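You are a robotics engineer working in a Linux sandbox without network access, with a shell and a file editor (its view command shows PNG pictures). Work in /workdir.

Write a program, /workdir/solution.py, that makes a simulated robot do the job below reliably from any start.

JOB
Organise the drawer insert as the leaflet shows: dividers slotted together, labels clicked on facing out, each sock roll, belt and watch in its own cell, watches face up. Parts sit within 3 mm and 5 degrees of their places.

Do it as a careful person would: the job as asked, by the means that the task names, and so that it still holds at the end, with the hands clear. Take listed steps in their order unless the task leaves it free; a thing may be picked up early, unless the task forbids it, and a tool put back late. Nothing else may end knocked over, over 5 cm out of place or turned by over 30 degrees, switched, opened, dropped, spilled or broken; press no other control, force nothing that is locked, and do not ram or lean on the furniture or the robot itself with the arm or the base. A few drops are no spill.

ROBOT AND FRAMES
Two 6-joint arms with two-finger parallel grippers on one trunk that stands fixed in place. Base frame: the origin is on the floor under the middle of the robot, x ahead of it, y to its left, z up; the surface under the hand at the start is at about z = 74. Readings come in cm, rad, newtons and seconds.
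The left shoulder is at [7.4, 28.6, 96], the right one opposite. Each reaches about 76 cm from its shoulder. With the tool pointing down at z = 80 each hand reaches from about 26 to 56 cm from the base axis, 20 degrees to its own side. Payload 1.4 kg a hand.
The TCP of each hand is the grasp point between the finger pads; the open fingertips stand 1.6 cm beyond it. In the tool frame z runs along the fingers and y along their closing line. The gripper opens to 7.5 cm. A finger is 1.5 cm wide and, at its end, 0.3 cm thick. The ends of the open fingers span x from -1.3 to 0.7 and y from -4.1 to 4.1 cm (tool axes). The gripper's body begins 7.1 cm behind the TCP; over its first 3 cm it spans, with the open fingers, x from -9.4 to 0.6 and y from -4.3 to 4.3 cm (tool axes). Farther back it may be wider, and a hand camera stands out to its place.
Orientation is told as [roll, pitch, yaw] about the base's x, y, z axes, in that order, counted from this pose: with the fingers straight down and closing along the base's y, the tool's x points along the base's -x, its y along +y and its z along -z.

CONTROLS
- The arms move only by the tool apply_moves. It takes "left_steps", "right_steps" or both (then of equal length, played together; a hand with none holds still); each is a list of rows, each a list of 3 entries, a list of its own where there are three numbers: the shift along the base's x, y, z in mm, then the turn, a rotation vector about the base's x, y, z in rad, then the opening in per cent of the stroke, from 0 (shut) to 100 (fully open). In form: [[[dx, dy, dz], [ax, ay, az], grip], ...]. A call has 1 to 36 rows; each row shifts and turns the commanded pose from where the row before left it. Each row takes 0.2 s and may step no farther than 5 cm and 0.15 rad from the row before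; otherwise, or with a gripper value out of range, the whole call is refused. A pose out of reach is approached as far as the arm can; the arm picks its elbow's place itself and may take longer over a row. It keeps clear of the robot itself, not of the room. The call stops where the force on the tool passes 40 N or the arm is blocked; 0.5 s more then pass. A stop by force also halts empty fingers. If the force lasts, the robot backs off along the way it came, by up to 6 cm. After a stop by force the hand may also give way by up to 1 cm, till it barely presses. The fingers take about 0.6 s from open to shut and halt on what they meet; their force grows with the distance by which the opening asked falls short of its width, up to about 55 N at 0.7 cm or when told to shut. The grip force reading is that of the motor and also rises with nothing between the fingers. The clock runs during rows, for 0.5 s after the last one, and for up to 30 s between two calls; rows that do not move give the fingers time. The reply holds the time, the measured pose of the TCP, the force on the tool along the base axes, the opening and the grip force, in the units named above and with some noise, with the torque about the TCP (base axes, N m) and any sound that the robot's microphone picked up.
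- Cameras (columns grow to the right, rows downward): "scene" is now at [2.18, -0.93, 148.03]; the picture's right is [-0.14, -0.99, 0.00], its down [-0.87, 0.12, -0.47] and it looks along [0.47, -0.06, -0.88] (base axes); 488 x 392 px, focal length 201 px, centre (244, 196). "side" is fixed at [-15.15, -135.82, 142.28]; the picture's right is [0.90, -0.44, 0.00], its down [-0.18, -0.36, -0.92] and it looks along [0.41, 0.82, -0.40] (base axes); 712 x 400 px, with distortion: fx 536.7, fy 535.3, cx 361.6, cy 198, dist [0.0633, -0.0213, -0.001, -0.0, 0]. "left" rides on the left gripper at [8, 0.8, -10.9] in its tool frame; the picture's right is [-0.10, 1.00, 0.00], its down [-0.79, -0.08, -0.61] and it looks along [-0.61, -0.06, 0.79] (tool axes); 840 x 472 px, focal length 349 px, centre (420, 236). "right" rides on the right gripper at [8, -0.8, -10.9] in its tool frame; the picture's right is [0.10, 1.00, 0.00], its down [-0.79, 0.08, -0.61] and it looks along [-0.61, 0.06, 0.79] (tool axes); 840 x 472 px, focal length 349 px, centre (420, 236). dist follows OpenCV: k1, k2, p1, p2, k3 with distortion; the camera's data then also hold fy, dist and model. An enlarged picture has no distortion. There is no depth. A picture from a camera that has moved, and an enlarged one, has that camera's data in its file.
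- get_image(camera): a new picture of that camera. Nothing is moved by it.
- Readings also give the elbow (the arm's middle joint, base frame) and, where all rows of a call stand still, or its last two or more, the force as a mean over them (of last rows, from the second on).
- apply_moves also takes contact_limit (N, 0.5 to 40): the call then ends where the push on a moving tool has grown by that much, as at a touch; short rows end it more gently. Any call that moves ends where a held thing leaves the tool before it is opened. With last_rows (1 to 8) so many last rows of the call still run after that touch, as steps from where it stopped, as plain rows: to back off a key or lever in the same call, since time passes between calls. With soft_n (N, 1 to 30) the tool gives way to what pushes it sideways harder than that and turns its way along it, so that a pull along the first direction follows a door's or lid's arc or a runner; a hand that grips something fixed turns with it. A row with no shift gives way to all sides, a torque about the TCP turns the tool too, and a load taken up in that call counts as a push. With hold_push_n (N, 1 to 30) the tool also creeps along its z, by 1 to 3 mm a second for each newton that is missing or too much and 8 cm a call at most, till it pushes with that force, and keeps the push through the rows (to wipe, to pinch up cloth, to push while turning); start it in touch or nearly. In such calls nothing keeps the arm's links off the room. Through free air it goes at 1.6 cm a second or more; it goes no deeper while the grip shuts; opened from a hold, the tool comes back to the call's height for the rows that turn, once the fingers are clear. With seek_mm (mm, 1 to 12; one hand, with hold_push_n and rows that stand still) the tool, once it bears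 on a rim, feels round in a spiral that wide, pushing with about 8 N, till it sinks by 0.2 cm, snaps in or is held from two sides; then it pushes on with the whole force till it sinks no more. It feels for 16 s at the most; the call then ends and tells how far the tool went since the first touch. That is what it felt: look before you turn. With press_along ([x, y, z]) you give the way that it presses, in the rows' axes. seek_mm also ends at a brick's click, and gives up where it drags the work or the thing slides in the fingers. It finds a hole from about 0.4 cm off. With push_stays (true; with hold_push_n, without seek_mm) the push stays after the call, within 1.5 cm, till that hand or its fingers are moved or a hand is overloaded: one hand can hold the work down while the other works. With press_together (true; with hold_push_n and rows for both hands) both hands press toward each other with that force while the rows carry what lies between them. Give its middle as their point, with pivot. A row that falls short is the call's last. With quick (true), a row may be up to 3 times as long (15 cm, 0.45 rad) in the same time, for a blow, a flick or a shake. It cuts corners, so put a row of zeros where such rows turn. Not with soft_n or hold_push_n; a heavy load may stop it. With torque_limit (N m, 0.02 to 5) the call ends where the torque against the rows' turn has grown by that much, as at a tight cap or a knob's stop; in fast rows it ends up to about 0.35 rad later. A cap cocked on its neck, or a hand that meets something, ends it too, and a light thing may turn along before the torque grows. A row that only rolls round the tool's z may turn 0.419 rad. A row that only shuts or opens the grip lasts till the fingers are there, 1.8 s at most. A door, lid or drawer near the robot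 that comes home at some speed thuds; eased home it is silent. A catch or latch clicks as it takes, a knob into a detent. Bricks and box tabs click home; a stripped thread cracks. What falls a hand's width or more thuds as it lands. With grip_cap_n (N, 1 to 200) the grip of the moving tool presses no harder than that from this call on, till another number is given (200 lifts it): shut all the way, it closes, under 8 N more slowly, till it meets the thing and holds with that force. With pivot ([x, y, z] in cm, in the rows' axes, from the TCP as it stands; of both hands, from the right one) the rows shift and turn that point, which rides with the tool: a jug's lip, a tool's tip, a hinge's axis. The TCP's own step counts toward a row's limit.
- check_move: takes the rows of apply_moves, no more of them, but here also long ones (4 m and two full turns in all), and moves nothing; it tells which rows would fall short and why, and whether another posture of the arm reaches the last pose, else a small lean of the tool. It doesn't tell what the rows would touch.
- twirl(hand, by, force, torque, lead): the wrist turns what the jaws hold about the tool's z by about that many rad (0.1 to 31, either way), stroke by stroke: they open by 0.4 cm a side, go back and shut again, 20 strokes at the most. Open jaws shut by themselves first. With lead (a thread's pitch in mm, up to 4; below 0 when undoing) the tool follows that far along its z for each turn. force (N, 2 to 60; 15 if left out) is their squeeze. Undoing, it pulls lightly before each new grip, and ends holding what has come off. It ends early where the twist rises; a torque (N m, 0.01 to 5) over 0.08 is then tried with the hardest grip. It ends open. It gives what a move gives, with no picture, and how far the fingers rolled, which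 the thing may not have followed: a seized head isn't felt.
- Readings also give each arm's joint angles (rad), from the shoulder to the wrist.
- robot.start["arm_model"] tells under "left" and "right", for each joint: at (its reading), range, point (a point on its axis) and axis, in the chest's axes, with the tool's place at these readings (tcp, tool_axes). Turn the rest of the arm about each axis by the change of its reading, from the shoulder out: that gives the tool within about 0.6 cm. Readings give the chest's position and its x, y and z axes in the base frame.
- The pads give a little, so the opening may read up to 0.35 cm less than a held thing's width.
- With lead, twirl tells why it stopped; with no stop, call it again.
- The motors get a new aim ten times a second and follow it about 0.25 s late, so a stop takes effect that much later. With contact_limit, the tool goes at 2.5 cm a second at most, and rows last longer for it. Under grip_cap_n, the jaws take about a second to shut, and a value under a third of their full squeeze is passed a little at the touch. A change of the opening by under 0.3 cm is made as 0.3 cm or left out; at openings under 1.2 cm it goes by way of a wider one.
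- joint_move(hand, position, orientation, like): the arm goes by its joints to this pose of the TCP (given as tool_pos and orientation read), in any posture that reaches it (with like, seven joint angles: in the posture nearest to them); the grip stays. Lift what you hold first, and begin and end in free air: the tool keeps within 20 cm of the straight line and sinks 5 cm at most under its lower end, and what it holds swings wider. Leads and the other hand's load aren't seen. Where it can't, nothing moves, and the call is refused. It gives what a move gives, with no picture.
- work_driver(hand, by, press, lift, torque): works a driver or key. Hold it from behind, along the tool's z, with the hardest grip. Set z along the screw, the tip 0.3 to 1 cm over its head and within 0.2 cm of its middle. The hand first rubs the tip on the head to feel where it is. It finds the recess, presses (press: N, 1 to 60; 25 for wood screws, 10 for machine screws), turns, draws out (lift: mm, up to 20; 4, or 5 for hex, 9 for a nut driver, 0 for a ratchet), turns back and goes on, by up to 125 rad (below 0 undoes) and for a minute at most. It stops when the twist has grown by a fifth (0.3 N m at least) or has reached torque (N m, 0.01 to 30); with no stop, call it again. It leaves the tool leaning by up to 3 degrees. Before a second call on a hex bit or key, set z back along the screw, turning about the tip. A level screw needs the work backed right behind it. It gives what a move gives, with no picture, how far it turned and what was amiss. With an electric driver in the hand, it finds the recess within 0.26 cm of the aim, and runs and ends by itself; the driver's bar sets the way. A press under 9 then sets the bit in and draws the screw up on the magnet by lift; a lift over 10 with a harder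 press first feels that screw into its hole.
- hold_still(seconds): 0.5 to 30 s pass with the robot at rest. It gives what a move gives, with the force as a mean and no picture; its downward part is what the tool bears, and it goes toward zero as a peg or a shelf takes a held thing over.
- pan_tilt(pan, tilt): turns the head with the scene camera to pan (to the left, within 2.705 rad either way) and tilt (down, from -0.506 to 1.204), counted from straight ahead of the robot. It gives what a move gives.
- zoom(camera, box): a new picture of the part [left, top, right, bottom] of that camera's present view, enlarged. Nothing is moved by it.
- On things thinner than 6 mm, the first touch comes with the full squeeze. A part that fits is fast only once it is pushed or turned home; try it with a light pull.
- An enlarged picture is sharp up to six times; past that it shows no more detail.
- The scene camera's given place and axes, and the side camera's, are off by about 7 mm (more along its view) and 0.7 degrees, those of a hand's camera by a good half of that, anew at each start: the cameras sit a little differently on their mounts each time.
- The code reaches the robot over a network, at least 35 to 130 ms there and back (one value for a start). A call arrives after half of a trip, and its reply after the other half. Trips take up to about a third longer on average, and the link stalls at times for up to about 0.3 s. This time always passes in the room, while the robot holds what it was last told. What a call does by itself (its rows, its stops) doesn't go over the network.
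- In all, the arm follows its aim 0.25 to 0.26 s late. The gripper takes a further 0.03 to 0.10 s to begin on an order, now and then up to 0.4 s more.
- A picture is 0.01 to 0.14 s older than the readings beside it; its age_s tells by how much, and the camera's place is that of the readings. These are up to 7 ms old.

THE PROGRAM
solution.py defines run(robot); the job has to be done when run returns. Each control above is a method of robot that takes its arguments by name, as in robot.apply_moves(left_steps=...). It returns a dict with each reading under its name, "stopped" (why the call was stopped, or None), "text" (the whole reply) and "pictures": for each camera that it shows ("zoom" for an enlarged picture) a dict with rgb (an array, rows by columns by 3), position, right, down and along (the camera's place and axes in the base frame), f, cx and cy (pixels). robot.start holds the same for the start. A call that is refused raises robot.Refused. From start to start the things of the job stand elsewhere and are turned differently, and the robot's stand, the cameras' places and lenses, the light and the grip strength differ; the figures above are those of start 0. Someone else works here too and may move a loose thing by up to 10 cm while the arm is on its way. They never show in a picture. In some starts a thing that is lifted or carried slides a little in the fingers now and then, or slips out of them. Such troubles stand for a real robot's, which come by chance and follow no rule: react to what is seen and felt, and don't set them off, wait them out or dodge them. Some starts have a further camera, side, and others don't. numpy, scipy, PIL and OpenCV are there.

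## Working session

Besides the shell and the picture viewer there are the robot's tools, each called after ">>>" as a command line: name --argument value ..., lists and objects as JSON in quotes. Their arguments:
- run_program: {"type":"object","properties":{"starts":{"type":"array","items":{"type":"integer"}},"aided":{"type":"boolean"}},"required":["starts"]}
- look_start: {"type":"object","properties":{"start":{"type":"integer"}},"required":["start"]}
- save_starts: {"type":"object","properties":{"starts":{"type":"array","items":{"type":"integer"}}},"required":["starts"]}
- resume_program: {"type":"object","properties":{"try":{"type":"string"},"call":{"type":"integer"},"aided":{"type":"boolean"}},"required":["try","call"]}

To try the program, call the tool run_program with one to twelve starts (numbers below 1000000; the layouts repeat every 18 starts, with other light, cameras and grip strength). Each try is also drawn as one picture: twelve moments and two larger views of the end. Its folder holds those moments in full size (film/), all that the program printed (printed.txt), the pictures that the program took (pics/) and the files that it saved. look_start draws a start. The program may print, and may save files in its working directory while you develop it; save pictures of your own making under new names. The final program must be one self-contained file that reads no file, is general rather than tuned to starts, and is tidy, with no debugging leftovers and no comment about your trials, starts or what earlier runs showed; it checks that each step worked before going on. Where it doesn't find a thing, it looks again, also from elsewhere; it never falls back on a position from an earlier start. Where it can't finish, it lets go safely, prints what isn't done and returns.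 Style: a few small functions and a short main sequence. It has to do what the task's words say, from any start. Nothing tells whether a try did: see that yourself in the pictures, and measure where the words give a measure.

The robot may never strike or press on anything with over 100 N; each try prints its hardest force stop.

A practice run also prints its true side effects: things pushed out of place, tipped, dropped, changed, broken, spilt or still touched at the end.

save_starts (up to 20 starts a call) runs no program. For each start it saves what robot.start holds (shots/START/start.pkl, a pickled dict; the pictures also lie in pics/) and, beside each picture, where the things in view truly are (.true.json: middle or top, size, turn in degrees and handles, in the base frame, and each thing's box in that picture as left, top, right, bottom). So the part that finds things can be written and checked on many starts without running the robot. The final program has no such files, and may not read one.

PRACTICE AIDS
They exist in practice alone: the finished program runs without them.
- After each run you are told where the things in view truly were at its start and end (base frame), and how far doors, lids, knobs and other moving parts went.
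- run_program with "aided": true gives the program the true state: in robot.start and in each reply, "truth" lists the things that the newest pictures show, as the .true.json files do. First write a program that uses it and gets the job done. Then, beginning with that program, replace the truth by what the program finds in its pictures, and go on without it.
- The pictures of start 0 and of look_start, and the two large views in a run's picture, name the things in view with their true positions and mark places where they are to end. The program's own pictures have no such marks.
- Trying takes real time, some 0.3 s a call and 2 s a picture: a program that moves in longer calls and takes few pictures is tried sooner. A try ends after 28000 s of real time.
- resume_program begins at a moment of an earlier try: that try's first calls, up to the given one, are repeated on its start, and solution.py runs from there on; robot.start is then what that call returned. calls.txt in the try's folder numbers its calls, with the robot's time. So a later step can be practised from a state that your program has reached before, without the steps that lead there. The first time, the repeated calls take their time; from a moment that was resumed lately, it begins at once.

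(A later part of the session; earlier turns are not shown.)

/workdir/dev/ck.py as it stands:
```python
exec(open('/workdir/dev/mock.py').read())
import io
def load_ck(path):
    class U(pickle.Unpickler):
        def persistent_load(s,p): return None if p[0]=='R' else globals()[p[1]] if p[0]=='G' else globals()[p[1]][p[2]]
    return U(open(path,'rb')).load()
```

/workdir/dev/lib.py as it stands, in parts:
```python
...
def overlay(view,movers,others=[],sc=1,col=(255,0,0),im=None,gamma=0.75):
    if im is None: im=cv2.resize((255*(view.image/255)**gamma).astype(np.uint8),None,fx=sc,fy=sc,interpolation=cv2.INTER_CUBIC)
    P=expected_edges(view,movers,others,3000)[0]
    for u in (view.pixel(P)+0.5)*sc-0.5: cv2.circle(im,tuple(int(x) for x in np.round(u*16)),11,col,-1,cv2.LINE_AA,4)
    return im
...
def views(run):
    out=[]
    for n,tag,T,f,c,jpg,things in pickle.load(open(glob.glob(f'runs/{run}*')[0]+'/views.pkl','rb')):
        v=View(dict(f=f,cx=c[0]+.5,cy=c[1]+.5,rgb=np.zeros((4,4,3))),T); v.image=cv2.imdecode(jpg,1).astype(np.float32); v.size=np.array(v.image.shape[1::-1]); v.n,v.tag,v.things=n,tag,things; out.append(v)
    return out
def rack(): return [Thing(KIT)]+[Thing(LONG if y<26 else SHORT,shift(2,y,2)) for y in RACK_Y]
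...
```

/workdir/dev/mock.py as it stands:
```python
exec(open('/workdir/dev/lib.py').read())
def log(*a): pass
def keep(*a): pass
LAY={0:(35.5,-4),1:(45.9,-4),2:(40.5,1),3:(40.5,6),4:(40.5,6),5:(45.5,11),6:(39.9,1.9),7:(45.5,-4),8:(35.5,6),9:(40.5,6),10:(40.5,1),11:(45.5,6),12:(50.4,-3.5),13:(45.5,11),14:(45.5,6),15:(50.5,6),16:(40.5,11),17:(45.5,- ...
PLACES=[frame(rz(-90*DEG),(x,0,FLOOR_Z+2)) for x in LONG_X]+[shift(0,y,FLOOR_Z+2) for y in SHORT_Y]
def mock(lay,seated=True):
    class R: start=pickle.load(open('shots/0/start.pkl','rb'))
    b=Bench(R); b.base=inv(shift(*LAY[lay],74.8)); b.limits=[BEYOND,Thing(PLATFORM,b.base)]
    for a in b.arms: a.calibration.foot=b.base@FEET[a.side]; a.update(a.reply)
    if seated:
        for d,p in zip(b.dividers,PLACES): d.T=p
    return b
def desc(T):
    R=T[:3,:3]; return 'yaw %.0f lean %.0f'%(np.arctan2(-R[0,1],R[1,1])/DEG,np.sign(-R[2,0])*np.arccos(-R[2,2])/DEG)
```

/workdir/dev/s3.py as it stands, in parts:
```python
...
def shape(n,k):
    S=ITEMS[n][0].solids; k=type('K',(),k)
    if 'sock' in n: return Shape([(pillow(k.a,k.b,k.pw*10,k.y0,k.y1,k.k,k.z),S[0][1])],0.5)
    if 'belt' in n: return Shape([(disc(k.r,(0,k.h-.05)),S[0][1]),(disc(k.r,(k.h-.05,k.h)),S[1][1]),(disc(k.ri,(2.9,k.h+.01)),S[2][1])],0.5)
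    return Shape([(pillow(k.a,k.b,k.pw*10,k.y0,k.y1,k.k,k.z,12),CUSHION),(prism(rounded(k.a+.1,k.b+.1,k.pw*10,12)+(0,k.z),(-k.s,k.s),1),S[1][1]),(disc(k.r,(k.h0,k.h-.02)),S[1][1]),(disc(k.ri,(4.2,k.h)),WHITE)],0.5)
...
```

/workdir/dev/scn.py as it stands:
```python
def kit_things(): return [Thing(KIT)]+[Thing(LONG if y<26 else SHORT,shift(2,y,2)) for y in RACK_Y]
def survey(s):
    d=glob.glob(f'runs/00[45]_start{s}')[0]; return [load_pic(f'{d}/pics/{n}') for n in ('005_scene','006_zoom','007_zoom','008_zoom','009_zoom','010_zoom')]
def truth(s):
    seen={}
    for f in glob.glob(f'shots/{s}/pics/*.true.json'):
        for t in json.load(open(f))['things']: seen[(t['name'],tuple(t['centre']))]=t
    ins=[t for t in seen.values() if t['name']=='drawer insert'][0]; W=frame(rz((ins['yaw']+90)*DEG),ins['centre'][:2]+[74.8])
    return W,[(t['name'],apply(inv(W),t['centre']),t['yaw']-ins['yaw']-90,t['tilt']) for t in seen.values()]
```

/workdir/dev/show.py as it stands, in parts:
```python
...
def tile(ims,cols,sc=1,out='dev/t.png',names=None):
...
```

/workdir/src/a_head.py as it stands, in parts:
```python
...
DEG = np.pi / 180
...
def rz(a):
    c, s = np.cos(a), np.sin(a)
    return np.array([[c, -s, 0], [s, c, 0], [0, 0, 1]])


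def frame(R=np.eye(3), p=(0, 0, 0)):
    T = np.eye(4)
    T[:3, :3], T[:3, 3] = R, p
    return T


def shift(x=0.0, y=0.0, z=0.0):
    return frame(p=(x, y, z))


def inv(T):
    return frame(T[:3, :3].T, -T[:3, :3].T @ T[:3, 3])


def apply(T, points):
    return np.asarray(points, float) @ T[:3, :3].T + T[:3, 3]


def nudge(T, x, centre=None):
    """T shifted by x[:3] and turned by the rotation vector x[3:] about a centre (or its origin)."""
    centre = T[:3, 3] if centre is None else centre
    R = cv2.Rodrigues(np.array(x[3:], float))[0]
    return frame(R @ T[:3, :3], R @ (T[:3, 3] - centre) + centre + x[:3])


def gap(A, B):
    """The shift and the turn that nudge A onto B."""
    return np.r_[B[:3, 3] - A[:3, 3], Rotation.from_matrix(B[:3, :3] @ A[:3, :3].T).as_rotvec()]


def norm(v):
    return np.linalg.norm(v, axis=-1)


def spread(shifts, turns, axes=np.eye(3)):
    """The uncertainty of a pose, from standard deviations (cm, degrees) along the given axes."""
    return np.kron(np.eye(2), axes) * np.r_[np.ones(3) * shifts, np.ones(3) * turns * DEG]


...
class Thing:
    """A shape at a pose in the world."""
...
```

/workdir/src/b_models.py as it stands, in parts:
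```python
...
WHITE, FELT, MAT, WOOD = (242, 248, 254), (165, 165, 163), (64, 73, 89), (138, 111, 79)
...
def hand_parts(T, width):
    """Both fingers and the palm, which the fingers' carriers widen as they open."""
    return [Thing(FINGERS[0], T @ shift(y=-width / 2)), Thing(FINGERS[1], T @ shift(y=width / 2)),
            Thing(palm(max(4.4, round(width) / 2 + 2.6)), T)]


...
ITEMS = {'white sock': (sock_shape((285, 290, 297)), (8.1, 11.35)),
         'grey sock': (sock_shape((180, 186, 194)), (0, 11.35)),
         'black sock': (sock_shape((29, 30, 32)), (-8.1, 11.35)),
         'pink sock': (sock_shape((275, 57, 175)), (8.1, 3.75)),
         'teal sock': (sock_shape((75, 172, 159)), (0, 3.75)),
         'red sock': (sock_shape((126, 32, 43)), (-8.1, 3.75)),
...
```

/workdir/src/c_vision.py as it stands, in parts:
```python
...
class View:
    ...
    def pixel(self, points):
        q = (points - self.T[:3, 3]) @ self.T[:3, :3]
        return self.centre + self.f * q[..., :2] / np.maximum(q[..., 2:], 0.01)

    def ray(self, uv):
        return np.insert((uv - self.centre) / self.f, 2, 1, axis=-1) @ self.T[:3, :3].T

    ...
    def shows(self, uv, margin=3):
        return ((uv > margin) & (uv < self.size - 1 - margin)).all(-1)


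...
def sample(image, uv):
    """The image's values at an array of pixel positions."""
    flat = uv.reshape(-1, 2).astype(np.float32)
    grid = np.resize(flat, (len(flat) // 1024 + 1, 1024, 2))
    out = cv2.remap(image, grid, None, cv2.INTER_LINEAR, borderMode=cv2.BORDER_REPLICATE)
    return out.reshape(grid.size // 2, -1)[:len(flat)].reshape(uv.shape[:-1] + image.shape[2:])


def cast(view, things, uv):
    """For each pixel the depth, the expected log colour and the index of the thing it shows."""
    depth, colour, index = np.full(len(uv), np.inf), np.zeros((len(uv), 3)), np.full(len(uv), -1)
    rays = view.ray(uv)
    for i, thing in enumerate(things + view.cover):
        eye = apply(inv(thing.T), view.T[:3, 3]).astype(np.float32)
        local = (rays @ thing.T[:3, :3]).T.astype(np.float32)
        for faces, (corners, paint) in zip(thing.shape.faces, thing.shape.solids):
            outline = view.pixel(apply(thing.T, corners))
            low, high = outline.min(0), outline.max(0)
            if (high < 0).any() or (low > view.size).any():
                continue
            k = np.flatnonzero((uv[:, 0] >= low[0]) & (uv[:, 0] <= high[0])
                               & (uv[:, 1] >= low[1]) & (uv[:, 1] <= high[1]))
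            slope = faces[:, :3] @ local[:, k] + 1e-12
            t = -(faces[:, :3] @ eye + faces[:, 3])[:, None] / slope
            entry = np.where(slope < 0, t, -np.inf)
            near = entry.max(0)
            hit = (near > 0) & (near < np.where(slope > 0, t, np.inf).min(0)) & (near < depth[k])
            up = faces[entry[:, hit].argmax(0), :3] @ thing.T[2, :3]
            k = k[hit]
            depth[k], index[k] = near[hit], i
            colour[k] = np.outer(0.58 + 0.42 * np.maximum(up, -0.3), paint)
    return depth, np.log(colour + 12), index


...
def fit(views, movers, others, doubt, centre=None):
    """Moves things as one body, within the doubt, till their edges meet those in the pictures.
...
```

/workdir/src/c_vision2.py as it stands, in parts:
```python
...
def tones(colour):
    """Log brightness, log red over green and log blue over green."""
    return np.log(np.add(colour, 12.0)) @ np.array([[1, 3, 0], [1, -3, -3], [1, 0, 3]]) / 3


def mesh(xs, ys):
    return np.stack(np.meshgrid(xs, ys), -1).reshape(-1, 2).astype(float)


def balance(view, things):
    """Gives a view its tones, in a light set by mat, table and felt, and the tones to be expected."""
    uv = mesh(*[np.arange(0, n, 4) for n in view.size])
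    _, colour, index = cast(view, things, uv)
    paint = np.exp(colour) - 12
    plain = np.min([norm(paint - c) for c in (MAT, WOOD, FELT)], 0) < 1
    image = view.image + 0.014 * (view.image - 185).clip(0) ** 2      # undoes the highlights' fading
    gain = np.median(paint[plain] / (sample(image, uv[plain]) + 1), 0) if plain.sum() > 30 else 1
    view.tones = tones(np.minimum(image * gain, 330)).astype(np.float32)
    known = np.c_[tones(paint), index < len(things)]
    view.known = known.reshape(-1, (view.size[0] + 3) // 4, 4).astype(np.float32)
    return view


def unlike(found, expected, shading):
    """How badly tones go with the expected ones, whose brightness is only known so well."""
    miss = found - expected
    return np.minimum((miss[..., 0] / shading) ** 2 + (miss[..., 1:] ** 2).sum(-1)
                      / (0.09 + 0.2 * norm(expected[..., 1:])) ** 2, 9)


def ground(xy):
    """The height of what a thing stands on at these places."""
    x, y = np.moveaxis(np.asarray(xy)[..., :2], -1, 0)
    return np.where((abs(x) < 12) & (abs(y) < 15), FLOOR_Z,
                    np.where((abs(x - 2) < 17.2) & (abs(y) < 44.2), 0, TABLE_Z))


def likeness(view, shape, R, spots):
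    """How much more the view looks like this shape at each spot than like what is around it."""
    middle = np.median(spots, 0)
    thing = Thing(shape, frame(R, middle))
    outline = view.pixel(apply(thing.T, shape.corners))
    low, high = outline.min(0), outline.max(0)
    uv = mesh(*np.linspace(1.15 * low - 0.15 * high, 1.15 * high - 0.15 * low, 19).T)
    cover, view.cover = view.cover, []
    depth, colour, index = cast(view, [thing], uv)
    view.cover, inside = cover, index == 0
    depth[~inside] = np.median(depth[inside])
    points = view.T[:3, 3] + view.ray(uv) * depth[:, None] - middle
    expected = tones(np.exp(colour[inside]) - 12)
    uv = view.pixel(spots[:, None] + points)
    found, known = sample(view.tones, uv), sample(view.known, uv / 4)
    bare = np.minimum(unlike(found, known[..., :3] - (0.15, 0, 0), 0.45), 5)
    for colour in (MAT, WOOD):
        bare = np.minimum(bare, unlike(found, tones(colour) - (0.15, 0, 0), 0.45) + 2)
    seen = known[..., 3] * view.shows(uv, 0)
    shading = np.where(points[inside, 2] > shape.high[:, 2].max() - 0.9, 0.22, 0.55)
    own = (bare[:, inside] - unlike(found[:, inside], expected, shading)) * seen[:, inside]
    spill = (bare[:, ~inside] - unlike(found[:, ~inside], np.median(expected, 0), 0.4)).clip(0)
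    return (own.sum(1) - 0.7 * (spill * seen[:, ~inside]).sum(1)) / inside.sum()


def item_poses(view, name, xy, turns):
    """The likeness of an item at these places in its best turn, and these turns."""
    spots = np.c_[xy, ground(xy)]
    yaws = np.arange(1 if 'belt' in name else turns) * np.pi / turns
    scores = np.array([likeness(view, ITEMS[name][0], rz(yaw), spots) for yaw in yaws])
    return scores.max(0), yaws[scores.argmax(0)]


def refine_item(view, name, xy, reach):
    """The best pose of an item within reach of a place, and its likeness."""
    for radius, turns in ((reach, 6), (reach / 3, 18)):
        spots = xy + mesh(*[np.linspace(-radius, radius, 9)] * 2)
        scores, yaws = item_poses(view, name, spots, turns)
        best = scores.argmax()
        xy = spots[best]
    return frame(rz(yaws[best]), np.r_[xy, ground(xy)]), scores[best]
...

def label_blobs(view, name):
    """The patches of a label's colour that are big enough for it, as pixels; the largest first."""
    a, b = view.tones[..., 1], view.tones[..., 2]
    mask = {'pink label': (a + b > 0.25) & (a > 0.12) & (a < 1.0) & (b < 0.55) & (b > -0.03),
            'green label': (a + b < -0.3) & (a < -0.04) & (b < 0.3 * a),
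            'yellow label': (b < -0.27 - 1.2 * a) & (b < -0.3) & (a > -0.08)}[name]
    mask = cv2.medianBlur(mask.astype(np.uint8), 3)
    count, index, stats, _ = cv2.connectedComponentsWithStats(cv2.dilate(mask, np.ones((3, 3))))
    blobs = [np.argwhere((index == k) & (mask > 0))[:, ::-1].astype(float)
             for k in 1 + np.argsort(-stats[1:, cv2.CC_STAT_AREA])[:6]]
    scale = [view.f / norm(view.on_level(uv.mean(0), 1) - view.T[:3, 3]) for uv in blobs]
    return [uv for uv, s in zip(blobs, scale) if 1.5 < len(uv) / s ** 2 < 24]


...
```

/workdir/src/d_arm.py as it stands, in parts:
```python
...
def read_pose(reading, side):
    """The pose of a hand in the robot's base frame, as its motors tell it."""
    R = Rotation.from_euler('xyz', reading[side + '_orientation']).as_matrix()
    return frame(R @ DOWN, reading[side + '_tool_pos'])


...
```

```bash
cd /workdir && python - <<'E'
import pickle,collections
c=pickle.load(open('/workdir/runs/017_start18/calls.pkl','rb'))
print(collections.Counter(k for x in c for k in x[3]))
for x in c:
    t=x[3].get('text','')
    if 'click' in t or 'sound' in t or 'hear' in t: print(x[0],[l for l in t.split('\n') if 'click' in l or 'sound' in l or 'hear' in l])
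for x in c[148:]:
    r=x[3]
    if x[1]=='apply_moves': print(x[0],len(x[2].get('left_steps',[])),r['left_tool_pos'],r['left_orientation'],r['left_wrist_force'],r['left_width'],r['right_tool_pos'])
print(c[159][3]['text'])
E
```

```text
Counter({'stopped': 169, 'text': 169, 'time': 131, 'left_tool_pos': 131, 'left_orientation': 131, 'left_wrist_force': 131, 'left_torque': 131, 'left_width': 131, 'left_grasp_force': 131, 'left_joint angles': 131, 'left_elbow': 131, 'right_tool_pos': 131, 'right_orientation': 131, 'right_wrist_force': 131, 'right_torque': 131, 'right_width': 131, 'right_grasp_force': 131, 'right_joint angles': 131, 'right_elbow': 131, "left joints allow a turn about the tool's z of": 131, 'chest position': 131, 'chest axes': 131, 'head pan, tilt': 131, 'taken': 29, 'left_mean force': 20, 'right_mean force': 20, '4.00 times; it has an f, cx and cy of its own': 4, '6.00 times; it has an f, cx and cy of its own': 4, 'left hand out of reach, approached as far as the arm can': 4, 'heard': 2, '5.99 times; it has an f, cx and cy of its own': 1})
57 ['heard: snap']
155 ['heard: snap']
149 2 [22.96, -14.43, 83.27] [-0.03, -0.223, -1.569] [-0.5, -0.7, -1.3] 1.63 [29.65, -27.36, 99.28]
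150 2 [22.95, -14.46, 83.3] [-0.033, -0.225, -1.576] [0.1, -0.1, -2.7] 1.63 [29.65, -27.36, 99.28]
151 2 [22.96, -14.57, 83.55] [-0.033, -0.227, -1.571] [-1.5, 4.9, -2.1] 1.63 [29.65, -27.36, 99.28]
152 4 [23.32, -14.55, 83.54] [-0.037, -0.23, -1.576] [-2.7, 4.0, 0.6] 1.63 [29.65, -27.36, 99.28]
153 6 [23.34, -14.55, 82.79] [-0.033, -0.229, -1.565] [0.3, -0.5, 1.1] 1.63 [29.65, -27.36, 99.28]
154 5 [23.11, -14.57, 82.1] [-0.037, -0.223, -1.571] [0.2, -2.8, 7.1] 1.63 [29.65, -27.36, 99.28]
155 5 [23.04, -14.56, 81.9] [-0.04, -0.225, -1.572] [1.1, -1.9, 14.4] 1.63 [29.65, -27.36, 99.28]
156 5 [22.96, -14.49, 81.73] [-0.04, -0.222, -1.574] [-0.8, 3.1, 20.0] 1.63 [29.65, -27.36, 99.28]
157 5 [22.79, -14.15, 81.15] [-0.045, -0.204, -1.576] [-0.3, 1.0, 27.2] 1.63 [29.65, -27.36, 99.28]
158 5 [23.08, -14.64, 82.06] [-0.039, -0.231, -1.574] [-0.1, 0.7, 4.7] 1.63 [29.65, -27.36, 99.28]
159 3 [23.12, -14.64, 82.1] [-0.04, -0.232, -1.572] [-0.5, -1.4, -0.2] 2.53 [29.65, -27.36, 99.28]
160 11 [23.3, -14.43, 84.95] [-0.04, -0.227, -1.569] [-0.8, 1.1, -2.8] 2.53 [29.65, -27.36, 99.28]
161 1 [23.42, -14.59, 85.33] [-0.036, -0.232, -1.571] [0.9, -3.1, -0.5] 7.48 [29.65, -27.36, 99.28]
162 36 [23.4, -14.6, 85.33] [-0.037, -0.23, -1.567] [1.1, -2.0, -0.2] 7.48 [29.65, -27.36, 99.28]
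163 4 [23.4, -14.6, 85.33] [-0.037, -0.23, -1.567] [2.5, -2.5, -1.0] 7.48 [29.65, -27.36, 99.28]
165 25 [22.97, -13.41, 83.67] [0.681, -0.436, 2.962] [-6.2, 1.1, 9.1] 7.46 [29.65, -27.36, 99.28]
167 36 [22.98, -13.4, 83.68] [0.681, -0.436, 2.962] [-5.9, -2.2, 7.7] 7.46 [29.65, -27.36, 99.28]
168 30 [25.19, -13.56, 86.72] [0.311, -0.13, -1.766] [0.1, 4.4, -0.3] 7.48 [29.65, -27.36, 99.28]
time: 894.9
left_tool_pos: [23.3, -14.43, 84.95]
left_orientation: [-0.04, -0.227, -1.569]
left_wrist_force: [-0.8, 1.1, -2.8]
left_torque: [-0.06, 0.03, 0.02]
left_width: 2.53
left_grasp_force: 0.0
left_joint angles: [1.19, 0.864, 0.0, 1.098, 0.983, 1.45, -0.372]
left_elbow: [14.19, 9.48, 113.21]
left hand out of reach, approached as far as the arm can: row 6 (row 6: the arm would meet the other arm; short by 0.7 cm and 0.0 rad)
right_tool_pos: [29.65, -27.36, 99.28]
right_orientation: [-0.117, -0.682, 1.417]
right_wrist_force: [2.2, -2.0, 1.7]
right_torque: [-0.02, 0.09, -0.03]
right_width: 0.0
right_grasp_force: 41.2
right_joint angles: [-0.19, -0.271, 0.0, 2.053, 1.239, 0.888, -1.524]
right_elbow: [1.01, -29.0, 121.39]
left joints allow a turn about the tool's z of: [1.571, 0.0]
chest position: [0.01, -0.0, 95.99]
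chest axes: [[1.0, 0.0, 0.0], [0.0, 1.0, 0.0], [0.0, 0.0, 1.0]]
head pan, tilt: [0.051, 1.0]
```

View /workdir/runs/017_start18/film.png

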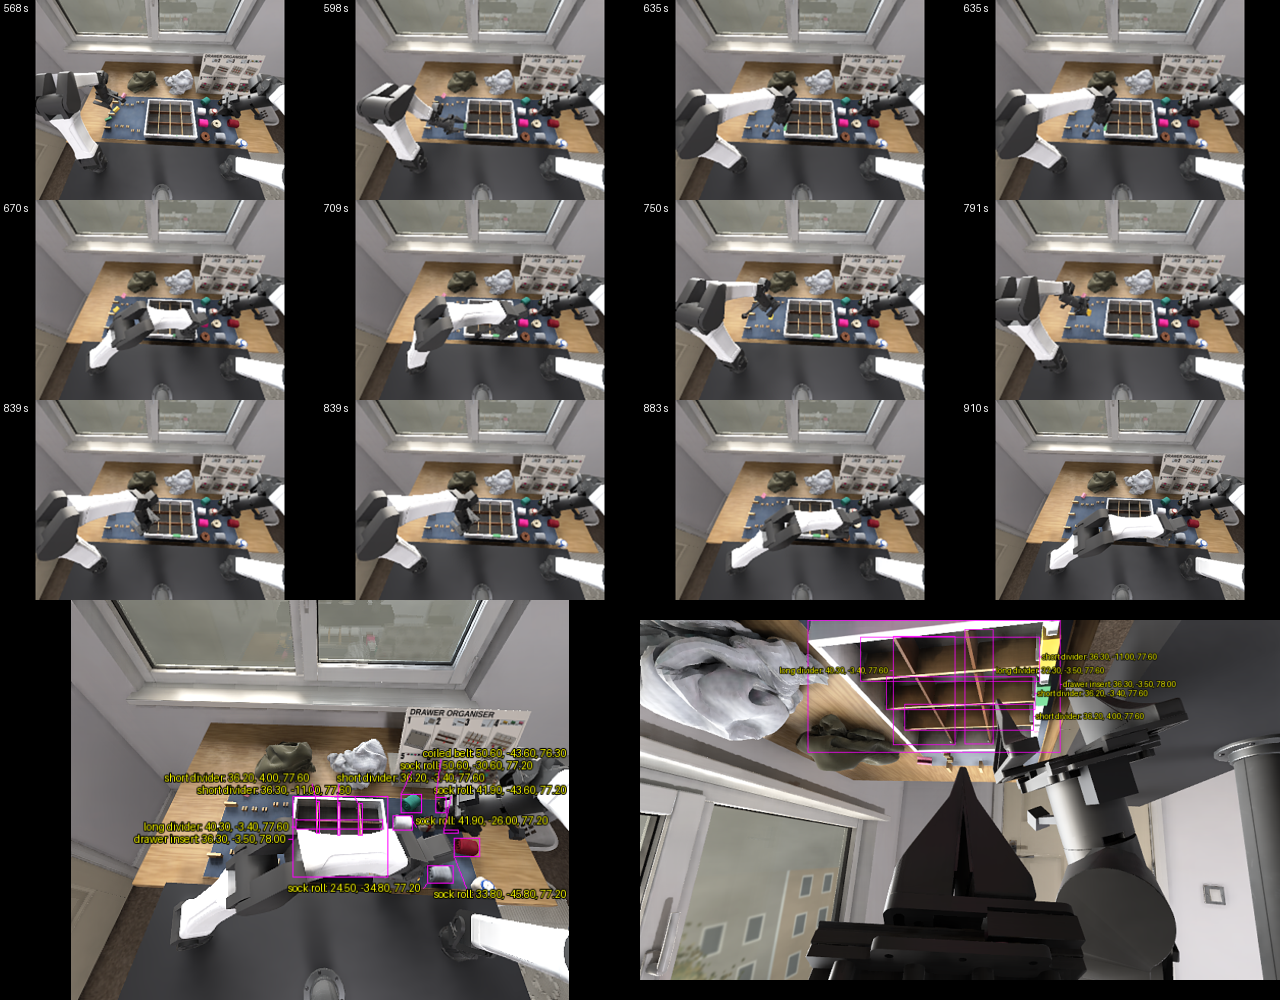

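```bash
cd /workdir && cat > dev/m8.py <<'E'
__name__='x'; exec(open('/workdir/dev/s4.py').read())
c=pickle.load(open('runs/017_start18/calls.pkl','rb'))
prev=None
for x in c[157:]:
    if x[1]!='apply_moves': continue
    T=read_pose(x[3],'left')
    if prev is not None:
        P=prev; out=[]
        for s,a,g in x[2]['left_steps']:
            P=nudge(P,np.r_[np.array(s)/10,a]); d=gap(P,T); out.append((norm(d[:3])+norm(d[3:])*20,norm(d[:3]),norm(d[3:])/DEG))
        k=int(np.argmin([o[0] for o in out])); print(x[0],len(out),'nearest row',k+1,np.round(out[k][1:],1),'last',np.round(out[-1][1:],1),x[3]['time'],[v for kk,v in x[3].items() if 'reach' in kk])
    prev=T
for s in range(18):
    W,t=truth(s); print(s,W[:2,3],[(k[0],int(p[0]),int(p[1]),round(float(p[2]),1),int(tl)) for k,p,y,tl in t[6:] if abs(tl)>2 or p[1]<-46 or p[0]>17])
E
python dev/m8.py
```

```text
159 3 nearest row 1 [0.1 0.1] last [0.1 0.1] 893.1 []
160 11 nearest row 3 [0.9 2.6] last [4.9 2.6] 894.9 ['row 6 (row 6: the arm would meet the other arm; short by 0.7 cm and 0.0 rad)']
161 1 nearest row 1 [0.4 0.4] last [0.4 0.4] 896.1 []
162 36 nearest row 1 [0.  0.7] last [  2.5 122.7] 897.2 ['row 2 (row 2: the arm would meet the other arm; short by 2.2 cm and 0.087 rad)']
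163 4 nearest row 1 [0.1 1. ] last [0.2 1.8] 898.6 []
165 25 nearest row 12 [ 5.4 11.2] last [ 2.9 49.8] 902.1 ['row 13 (row 13: joint 6 at its end (1 is at the shoulder); short by 0.6 cm and 0.14 rad)']
167 36 nearest row 1 [0.6 7.8] last [ 4.9 26.9] 903.2 ['row 1 (row 1: joint 6 at its end (1 is at the shoulder); short by 0.6 cm and 0.14 rad)']
168 30 nearest row 26 [4.6 9.8] last [4.7 9.6] 909.8 []
0 [35.5 -4. ] [('p', 17, -49, 1.4, 0)]
1 [45.9 -4. ] [('c', 15, -44, 1.4, 16)]
2 [40.5  1. ] []
3 [40.5  6. ] [('p', 14, -49, 1.4, 0)]
4 [40.5  6. ] [('c', 10, -49, 0.7, 0)]
5 [45.5 11. ] [('s', 7, -48, 1.6, 0), ('p', 17, -20, 2.2, 0)]
6 [39.9  1.9] [('s', 17, -31, 2.4, 0), ('c', 11, -50, 0.7, 0), ('p', 17, -23, 2.2, 0)]
7 [45.5 -4. ] []
8 [35.5  6. ] [('c', 11, -49, 0.7, 0)]
9 [40.5  6. ] [('s', 7, -47, 1.6, 0), ('s', -1, -45, 2.1, 12), ('c', 18, -49, 0.7, 0)]
10 [40.5  1. ] []
11 [45.5  6. ] [('c', 16, -48, 0.7, 0)]
12 [50.4 -3.5] [('c', 12, -48, 0.7, 0)]
13 [45.5 11. ] [('c', 17, -43, 1.5, 0)]
14 [45.5  6. ] [('p', 10, -49, 1.4, 0)]
15 [50.5  6. ] [('p', 17, -16, 2.2, 0)]
16 [40.5 11. ] [('s', 9, -48, 1.6, 0)]
17 [45.5 -4. ] [('c', 16, -49, 0.7, 0), ('p', 17, -18, 2.2, 0)]
```

```bash
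cd /workdir && python - <<'E'
p='src/c_vision2.py'; s=open(p).read()
s=s.replace('''    """Gives a view its tones, in a light set by mat, table and felt, and the tones to be expected."""''','''    """Gives a view its tones, in a light set by mat, table and felt, and what it would show if bare."""''')
s=s.replace("    _, colour, index = cast(view, things, uv)\n    paint","    depth, colour, index = cast(view, things, uv)\n    paint")
s=s.replace("known = np.c_[tones(paint), index < len(things)]","known = np.c_[tones(paint), np.minimum(depth, 200)]")
i=s.index("def likeness"); j=s.index("def label_blobs")
s=s[:i]+'''def likeness(view, shape, R, spots):
    """How much more a view looks like this shape than bare at each spot, and how much it sees of it."""
    middle = np.median(spots, 0)
    thing = Thing(shape, frame(R, middle))
    outline = view.pixel(apply(thing.T, shape.corners))
    low, high = outline.min(0), outline.max(0)
    if not view.shows(outline).any() or norm(high - low) > view.size[0]:
        return np.zeros((2, len(spots)))
    uv = mesh(*np.linspace(1.15 * low - 0.15 * high, 1.15 * high - 0.15 * low, 19).T)
    depth, colour, index = cast(view, [thing], uv, cover=False)
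    inside = index == 0
    depth[~inside] = np.median(depth[inside])
    points = view.T[:3, 3] + view.ray(uv) * depth[:, None] - middle
    expected = tones(np.exp(colour[inside]) - 12)
    uv, depth = view.pixel(spots[:, None] + points), depth + ((spots - middle) @ view.T[:3, 2])[:, None]
    found, known = sample(view.tones, uv), sample(view.known, uv / 4)
    bare = np.minimum(unlike(found, known[..., :3] - (0.15, 0, 0), 0.45), 5)
    for colour in (MAT, WOOD):
        bare = np.minimum(bare, unlike(found, tones(colour) - (0.15, 0, 0), 0.45) + 2)
    seen = (depth < known[..., 3] + 0.5) & view.shows(uv, 0)
    shading = np.where(points[inside, 2] > shape.high[:, 2].max() - 0.9, 0.22, 0.55)
    own = (bare[:, inside] - unlike(found[:, inside], expected, shading)) * seen[:, inside]
    spill = (bare[:, ~inside] - unlike(found[:, ~inside], np.median(expected, 0), 0.4)).clip(0)
    return np.array([own.sum(1) - 0.7 * (spill * seen[:, ~inside]).sum(1),
                     seen[:, inside].sum(1)]) / inside.sum()


def item_poses(views, name, xy, turns):
    """The likeness of an item at these places, which lie close together, in its best turn; and that."""
    spots = np.c_[xy, ground(xy)]
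    yaws = np.arange(1 if 'belt' in name else turns) * np.pi / turns
    sums = np.array([sum(likeness(view, ITEMS[name][0], rz(yaw), spots) for view in views) for yaw in yaws])
    scores = sums[:, 0] / (sums[:, 1] + 0.3)
    return scores.max(0), yaws[scores.argmax(0)]


def refine_item(views, name, xy, reach):
    """The best pose of an item within reach of a place, and its likeness."""
    for radius, turns in ((reach, 6), (reach / 3, 18)):
        spots = xy + mesh(*[np.linspace(-radius, radius, 7)] * 2)
        scores, yaws = item_poses(views, name, spots, turns)
        best = scores.argmax()
        xy = spots[best]
    return frame(rz(yaws[best]), np.r_[xy, ground(xy)]), scores[best]


def find_items(views, names, xy):
    """Poses and likenesses of the named items among these places, no two in one place."""
    tiles = np.unique(xy // 11, axis=0, return_inverse=True)[1].ravel()
    scores, spots = np.full(len(xy), -9.0), []
    for name, k in itertools.product(names, np.unique(tiles)):
        scores[tiles == k] = np.maximum(scores[tiles == k], item_poses(views, name, xy[tiles == k], 1)[0])
    for _ in range(len(names) + 2):
        spots.append(xy[scores.argmax()])
        scores[norm(xy - spots[-1]) < 4.4] = -9
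    near = mesh(*[(-0.6, 0, 0.6)] * 2)
    table = [[item_poses(views, name, p + near, 4)[0].max() for p in spots] for name in names]
    chosen = linear_sum_assignment(table, maximize=True)[1]
    find_items.table = table, spots
    return {name: refine_item(views, name, spots[k], 0.9) for name, k in zip(names, chosen)}


'''+s[j:]
open(p,'w').write(s)
p='src/c_vision.py'; s=open(p).read()
s=s.replace("def cast(view, things, uv):","def cast(view, things, uv, cover=True):").replace("enumerate(things + view.cover)","enumerate(things + view.cover * cover)")
open(p,'w').write(s)
E
cat > dev/m9.py <<'E'
exec(open('/workdir/dev/ck.py').read())
b=load_ck('runs/015_start18/ck_lab_268.pkl'); b.limits[1].T=shift(-35.1,4.5,-74.8)
V=views('015_start18'); V=[v for v in V if v.tag=='items']+[v for v in V if v.tag=='head'][:1]
for v in V[:-1]: v.cover=hand_parts(v.T@inv(b.right.calibration.mount),7.5)
for v in V: balance(v,rack()+b.limits[1:])
xy=mesh(np.arange(-17,23,1.25),np.arange(-55,-13,1.25)); xy=xy[(xy[:,1]<-18)|(xy[:,0]>15)]
t=time.time(); R=find_items(V,list(ITEMS),xy); print(time.time()-t)
print(np.array(find_items.table[0]).round(1))
T=[]
for n,(P,s) in R.items():
    th=Thing(ITEMS[n][0],P,n); T.append(th)
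for th,(n,(P,s)) in zip(T,R.items()):
    sh=fit(V,[th],rack()+[o for o in T if o is not th],spread([.25,.25,.1],[2,2,8]))[0]
    print(n,'%.1f'%s,P[:3,3]+[35.5,-4,0],round(np.arctan2(P[1,0],P[0,0])/DEG),'| %.2f'%sh,th.T[:3,3]+[35.5,-4,0],round(np.arctan2(th.T[1,0],th.T[0,0])/DEG))
tile([overlay(v,T,rack()) for v in V[:6]],2)
E
python dev/m9.py
```

```text
13.435765743255615
[[-3.8 -3.9  2.5 -3.8 -0.   0.7 -5.5 -5.3 -4.9  0.  -0.8 -1.9 -0.3 -5. ]
 [-3.8 -3.8  0.5 -3.8 -0.8  2.3 -5.2 -5.  -4.7  0.  -1.  -1.5 -0.5 -5. ]
 [-3.7 -3.8 -3.7 -3.9 -4.1 -4.   1.1 -1.1 -4.3  0.  -3.9 -4.5 -3.8 -5. ]
 [ 3.1 -3.8 -4.  -3.1 -4.5 -4.6 -5.5 -5.5 -4.8  0.  -4.4 -4.7 -3.8 -5. ]
 [-3.8  2.9 -3.9 -3.8 -4.5 -4.5 -5.5 -5.4 -4.7  0.  -4.4 -4.7 -3.7 -5. ]
 [-3.4 -3.8 -3.9  3.6 -4.5 -4.6 -5.6 -5.5 -4.3  0.  -3.9 -4.7 -3.8 -5. ]
 [-3.7 -3.8 -3.9 -3.7 -3.9 -4.2 -1.8  1.2 -4.2  0.  -3.8 -4.5 -3.9 -5.3]
 [-3.8 -3.8 -3.9 -3.8 -3.8 -4.6 -5.4 -4.9  1.3  0.  -3.3 -3.1 -3.7 -1.7]
 [-3.8 -3.8  0.4 -3.8  2.1 -1.2 -5.2 -4.9 -4.6  0.  -0.5 -1.3 -1.2 -5.1]
 [-3.7 -3.8  0.2 -3.7  0.2 -0.3 -5.2 -4.3 -4.   0.   0.5  0.6 -1.  -4.1]
 [-3.7 -3.8  0.  -3.7  0.2 -0.3 -5.2 -4.3 -4.7  0.   0.5 -0.   0.1 -5.2]
 [-3.7 -3.8  0.1 -2.9  0.2 -0.4 -5.2 -4.3 -3.9  0.   1.5 -0.  -0.9 -4.9]]
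white sock 2.8 [ 42.05 -26.     0.  ] 170 | 0.66 [ 41.87 -26.05   0.03] 175
grey sock 2.4 [ 24.65 -34.8    0.  ] 0 | 0.56 [ 24.24 -34.81  -0.04] 0
black sock 1.4 [ 42.15 -43.7    0.  ] 0 | 0.56 [ 42.1  -43.71  -0.03] 6
pink sock 3.4 [ 33.3 -26.    0. ] 170 | 0.71 [ 33.09 -26.01   0.01] 174
teal sock 3.5 [ 50.7  -30.55   0.  ] 40 | 0.64 [ 50.38 -30.97   0.1 ] 36
red sock 4.0 [ 34.   -45.85   0.  ] 170 | 0.49 [ 33.85 -45.73  -0.06] 171
black belt 1.4 [ 50.8 -43.7   0. ] 0 | 0.69 [ 50.89 -43.6   -0.01] 1
brown belt 1.8 [ 24.45 -25.9    0.  ] 0 | 0.78 [ 24.37 -25.95   0.03] 4
cream belt 2.9 [ 33.3  -34.95   0.  ] 0 | 0.61 [ 33.29 -34.93  -0.18] -2
gold watch 1.5 [ 53.3 -53.6  -0.8] 70 | 0.45 [ 53.04 -53.52  -0.88] 65
blue watch 0.8 [ 21.2 -47.4   0. ] 130 | 0.55 [ 21.27 -47.47  -0.13] 134
red watch 2.5 [ 41.95 -34.85   0.  ] 0 | 0.61 [ 42.06 -34.77   0.04] 2
```

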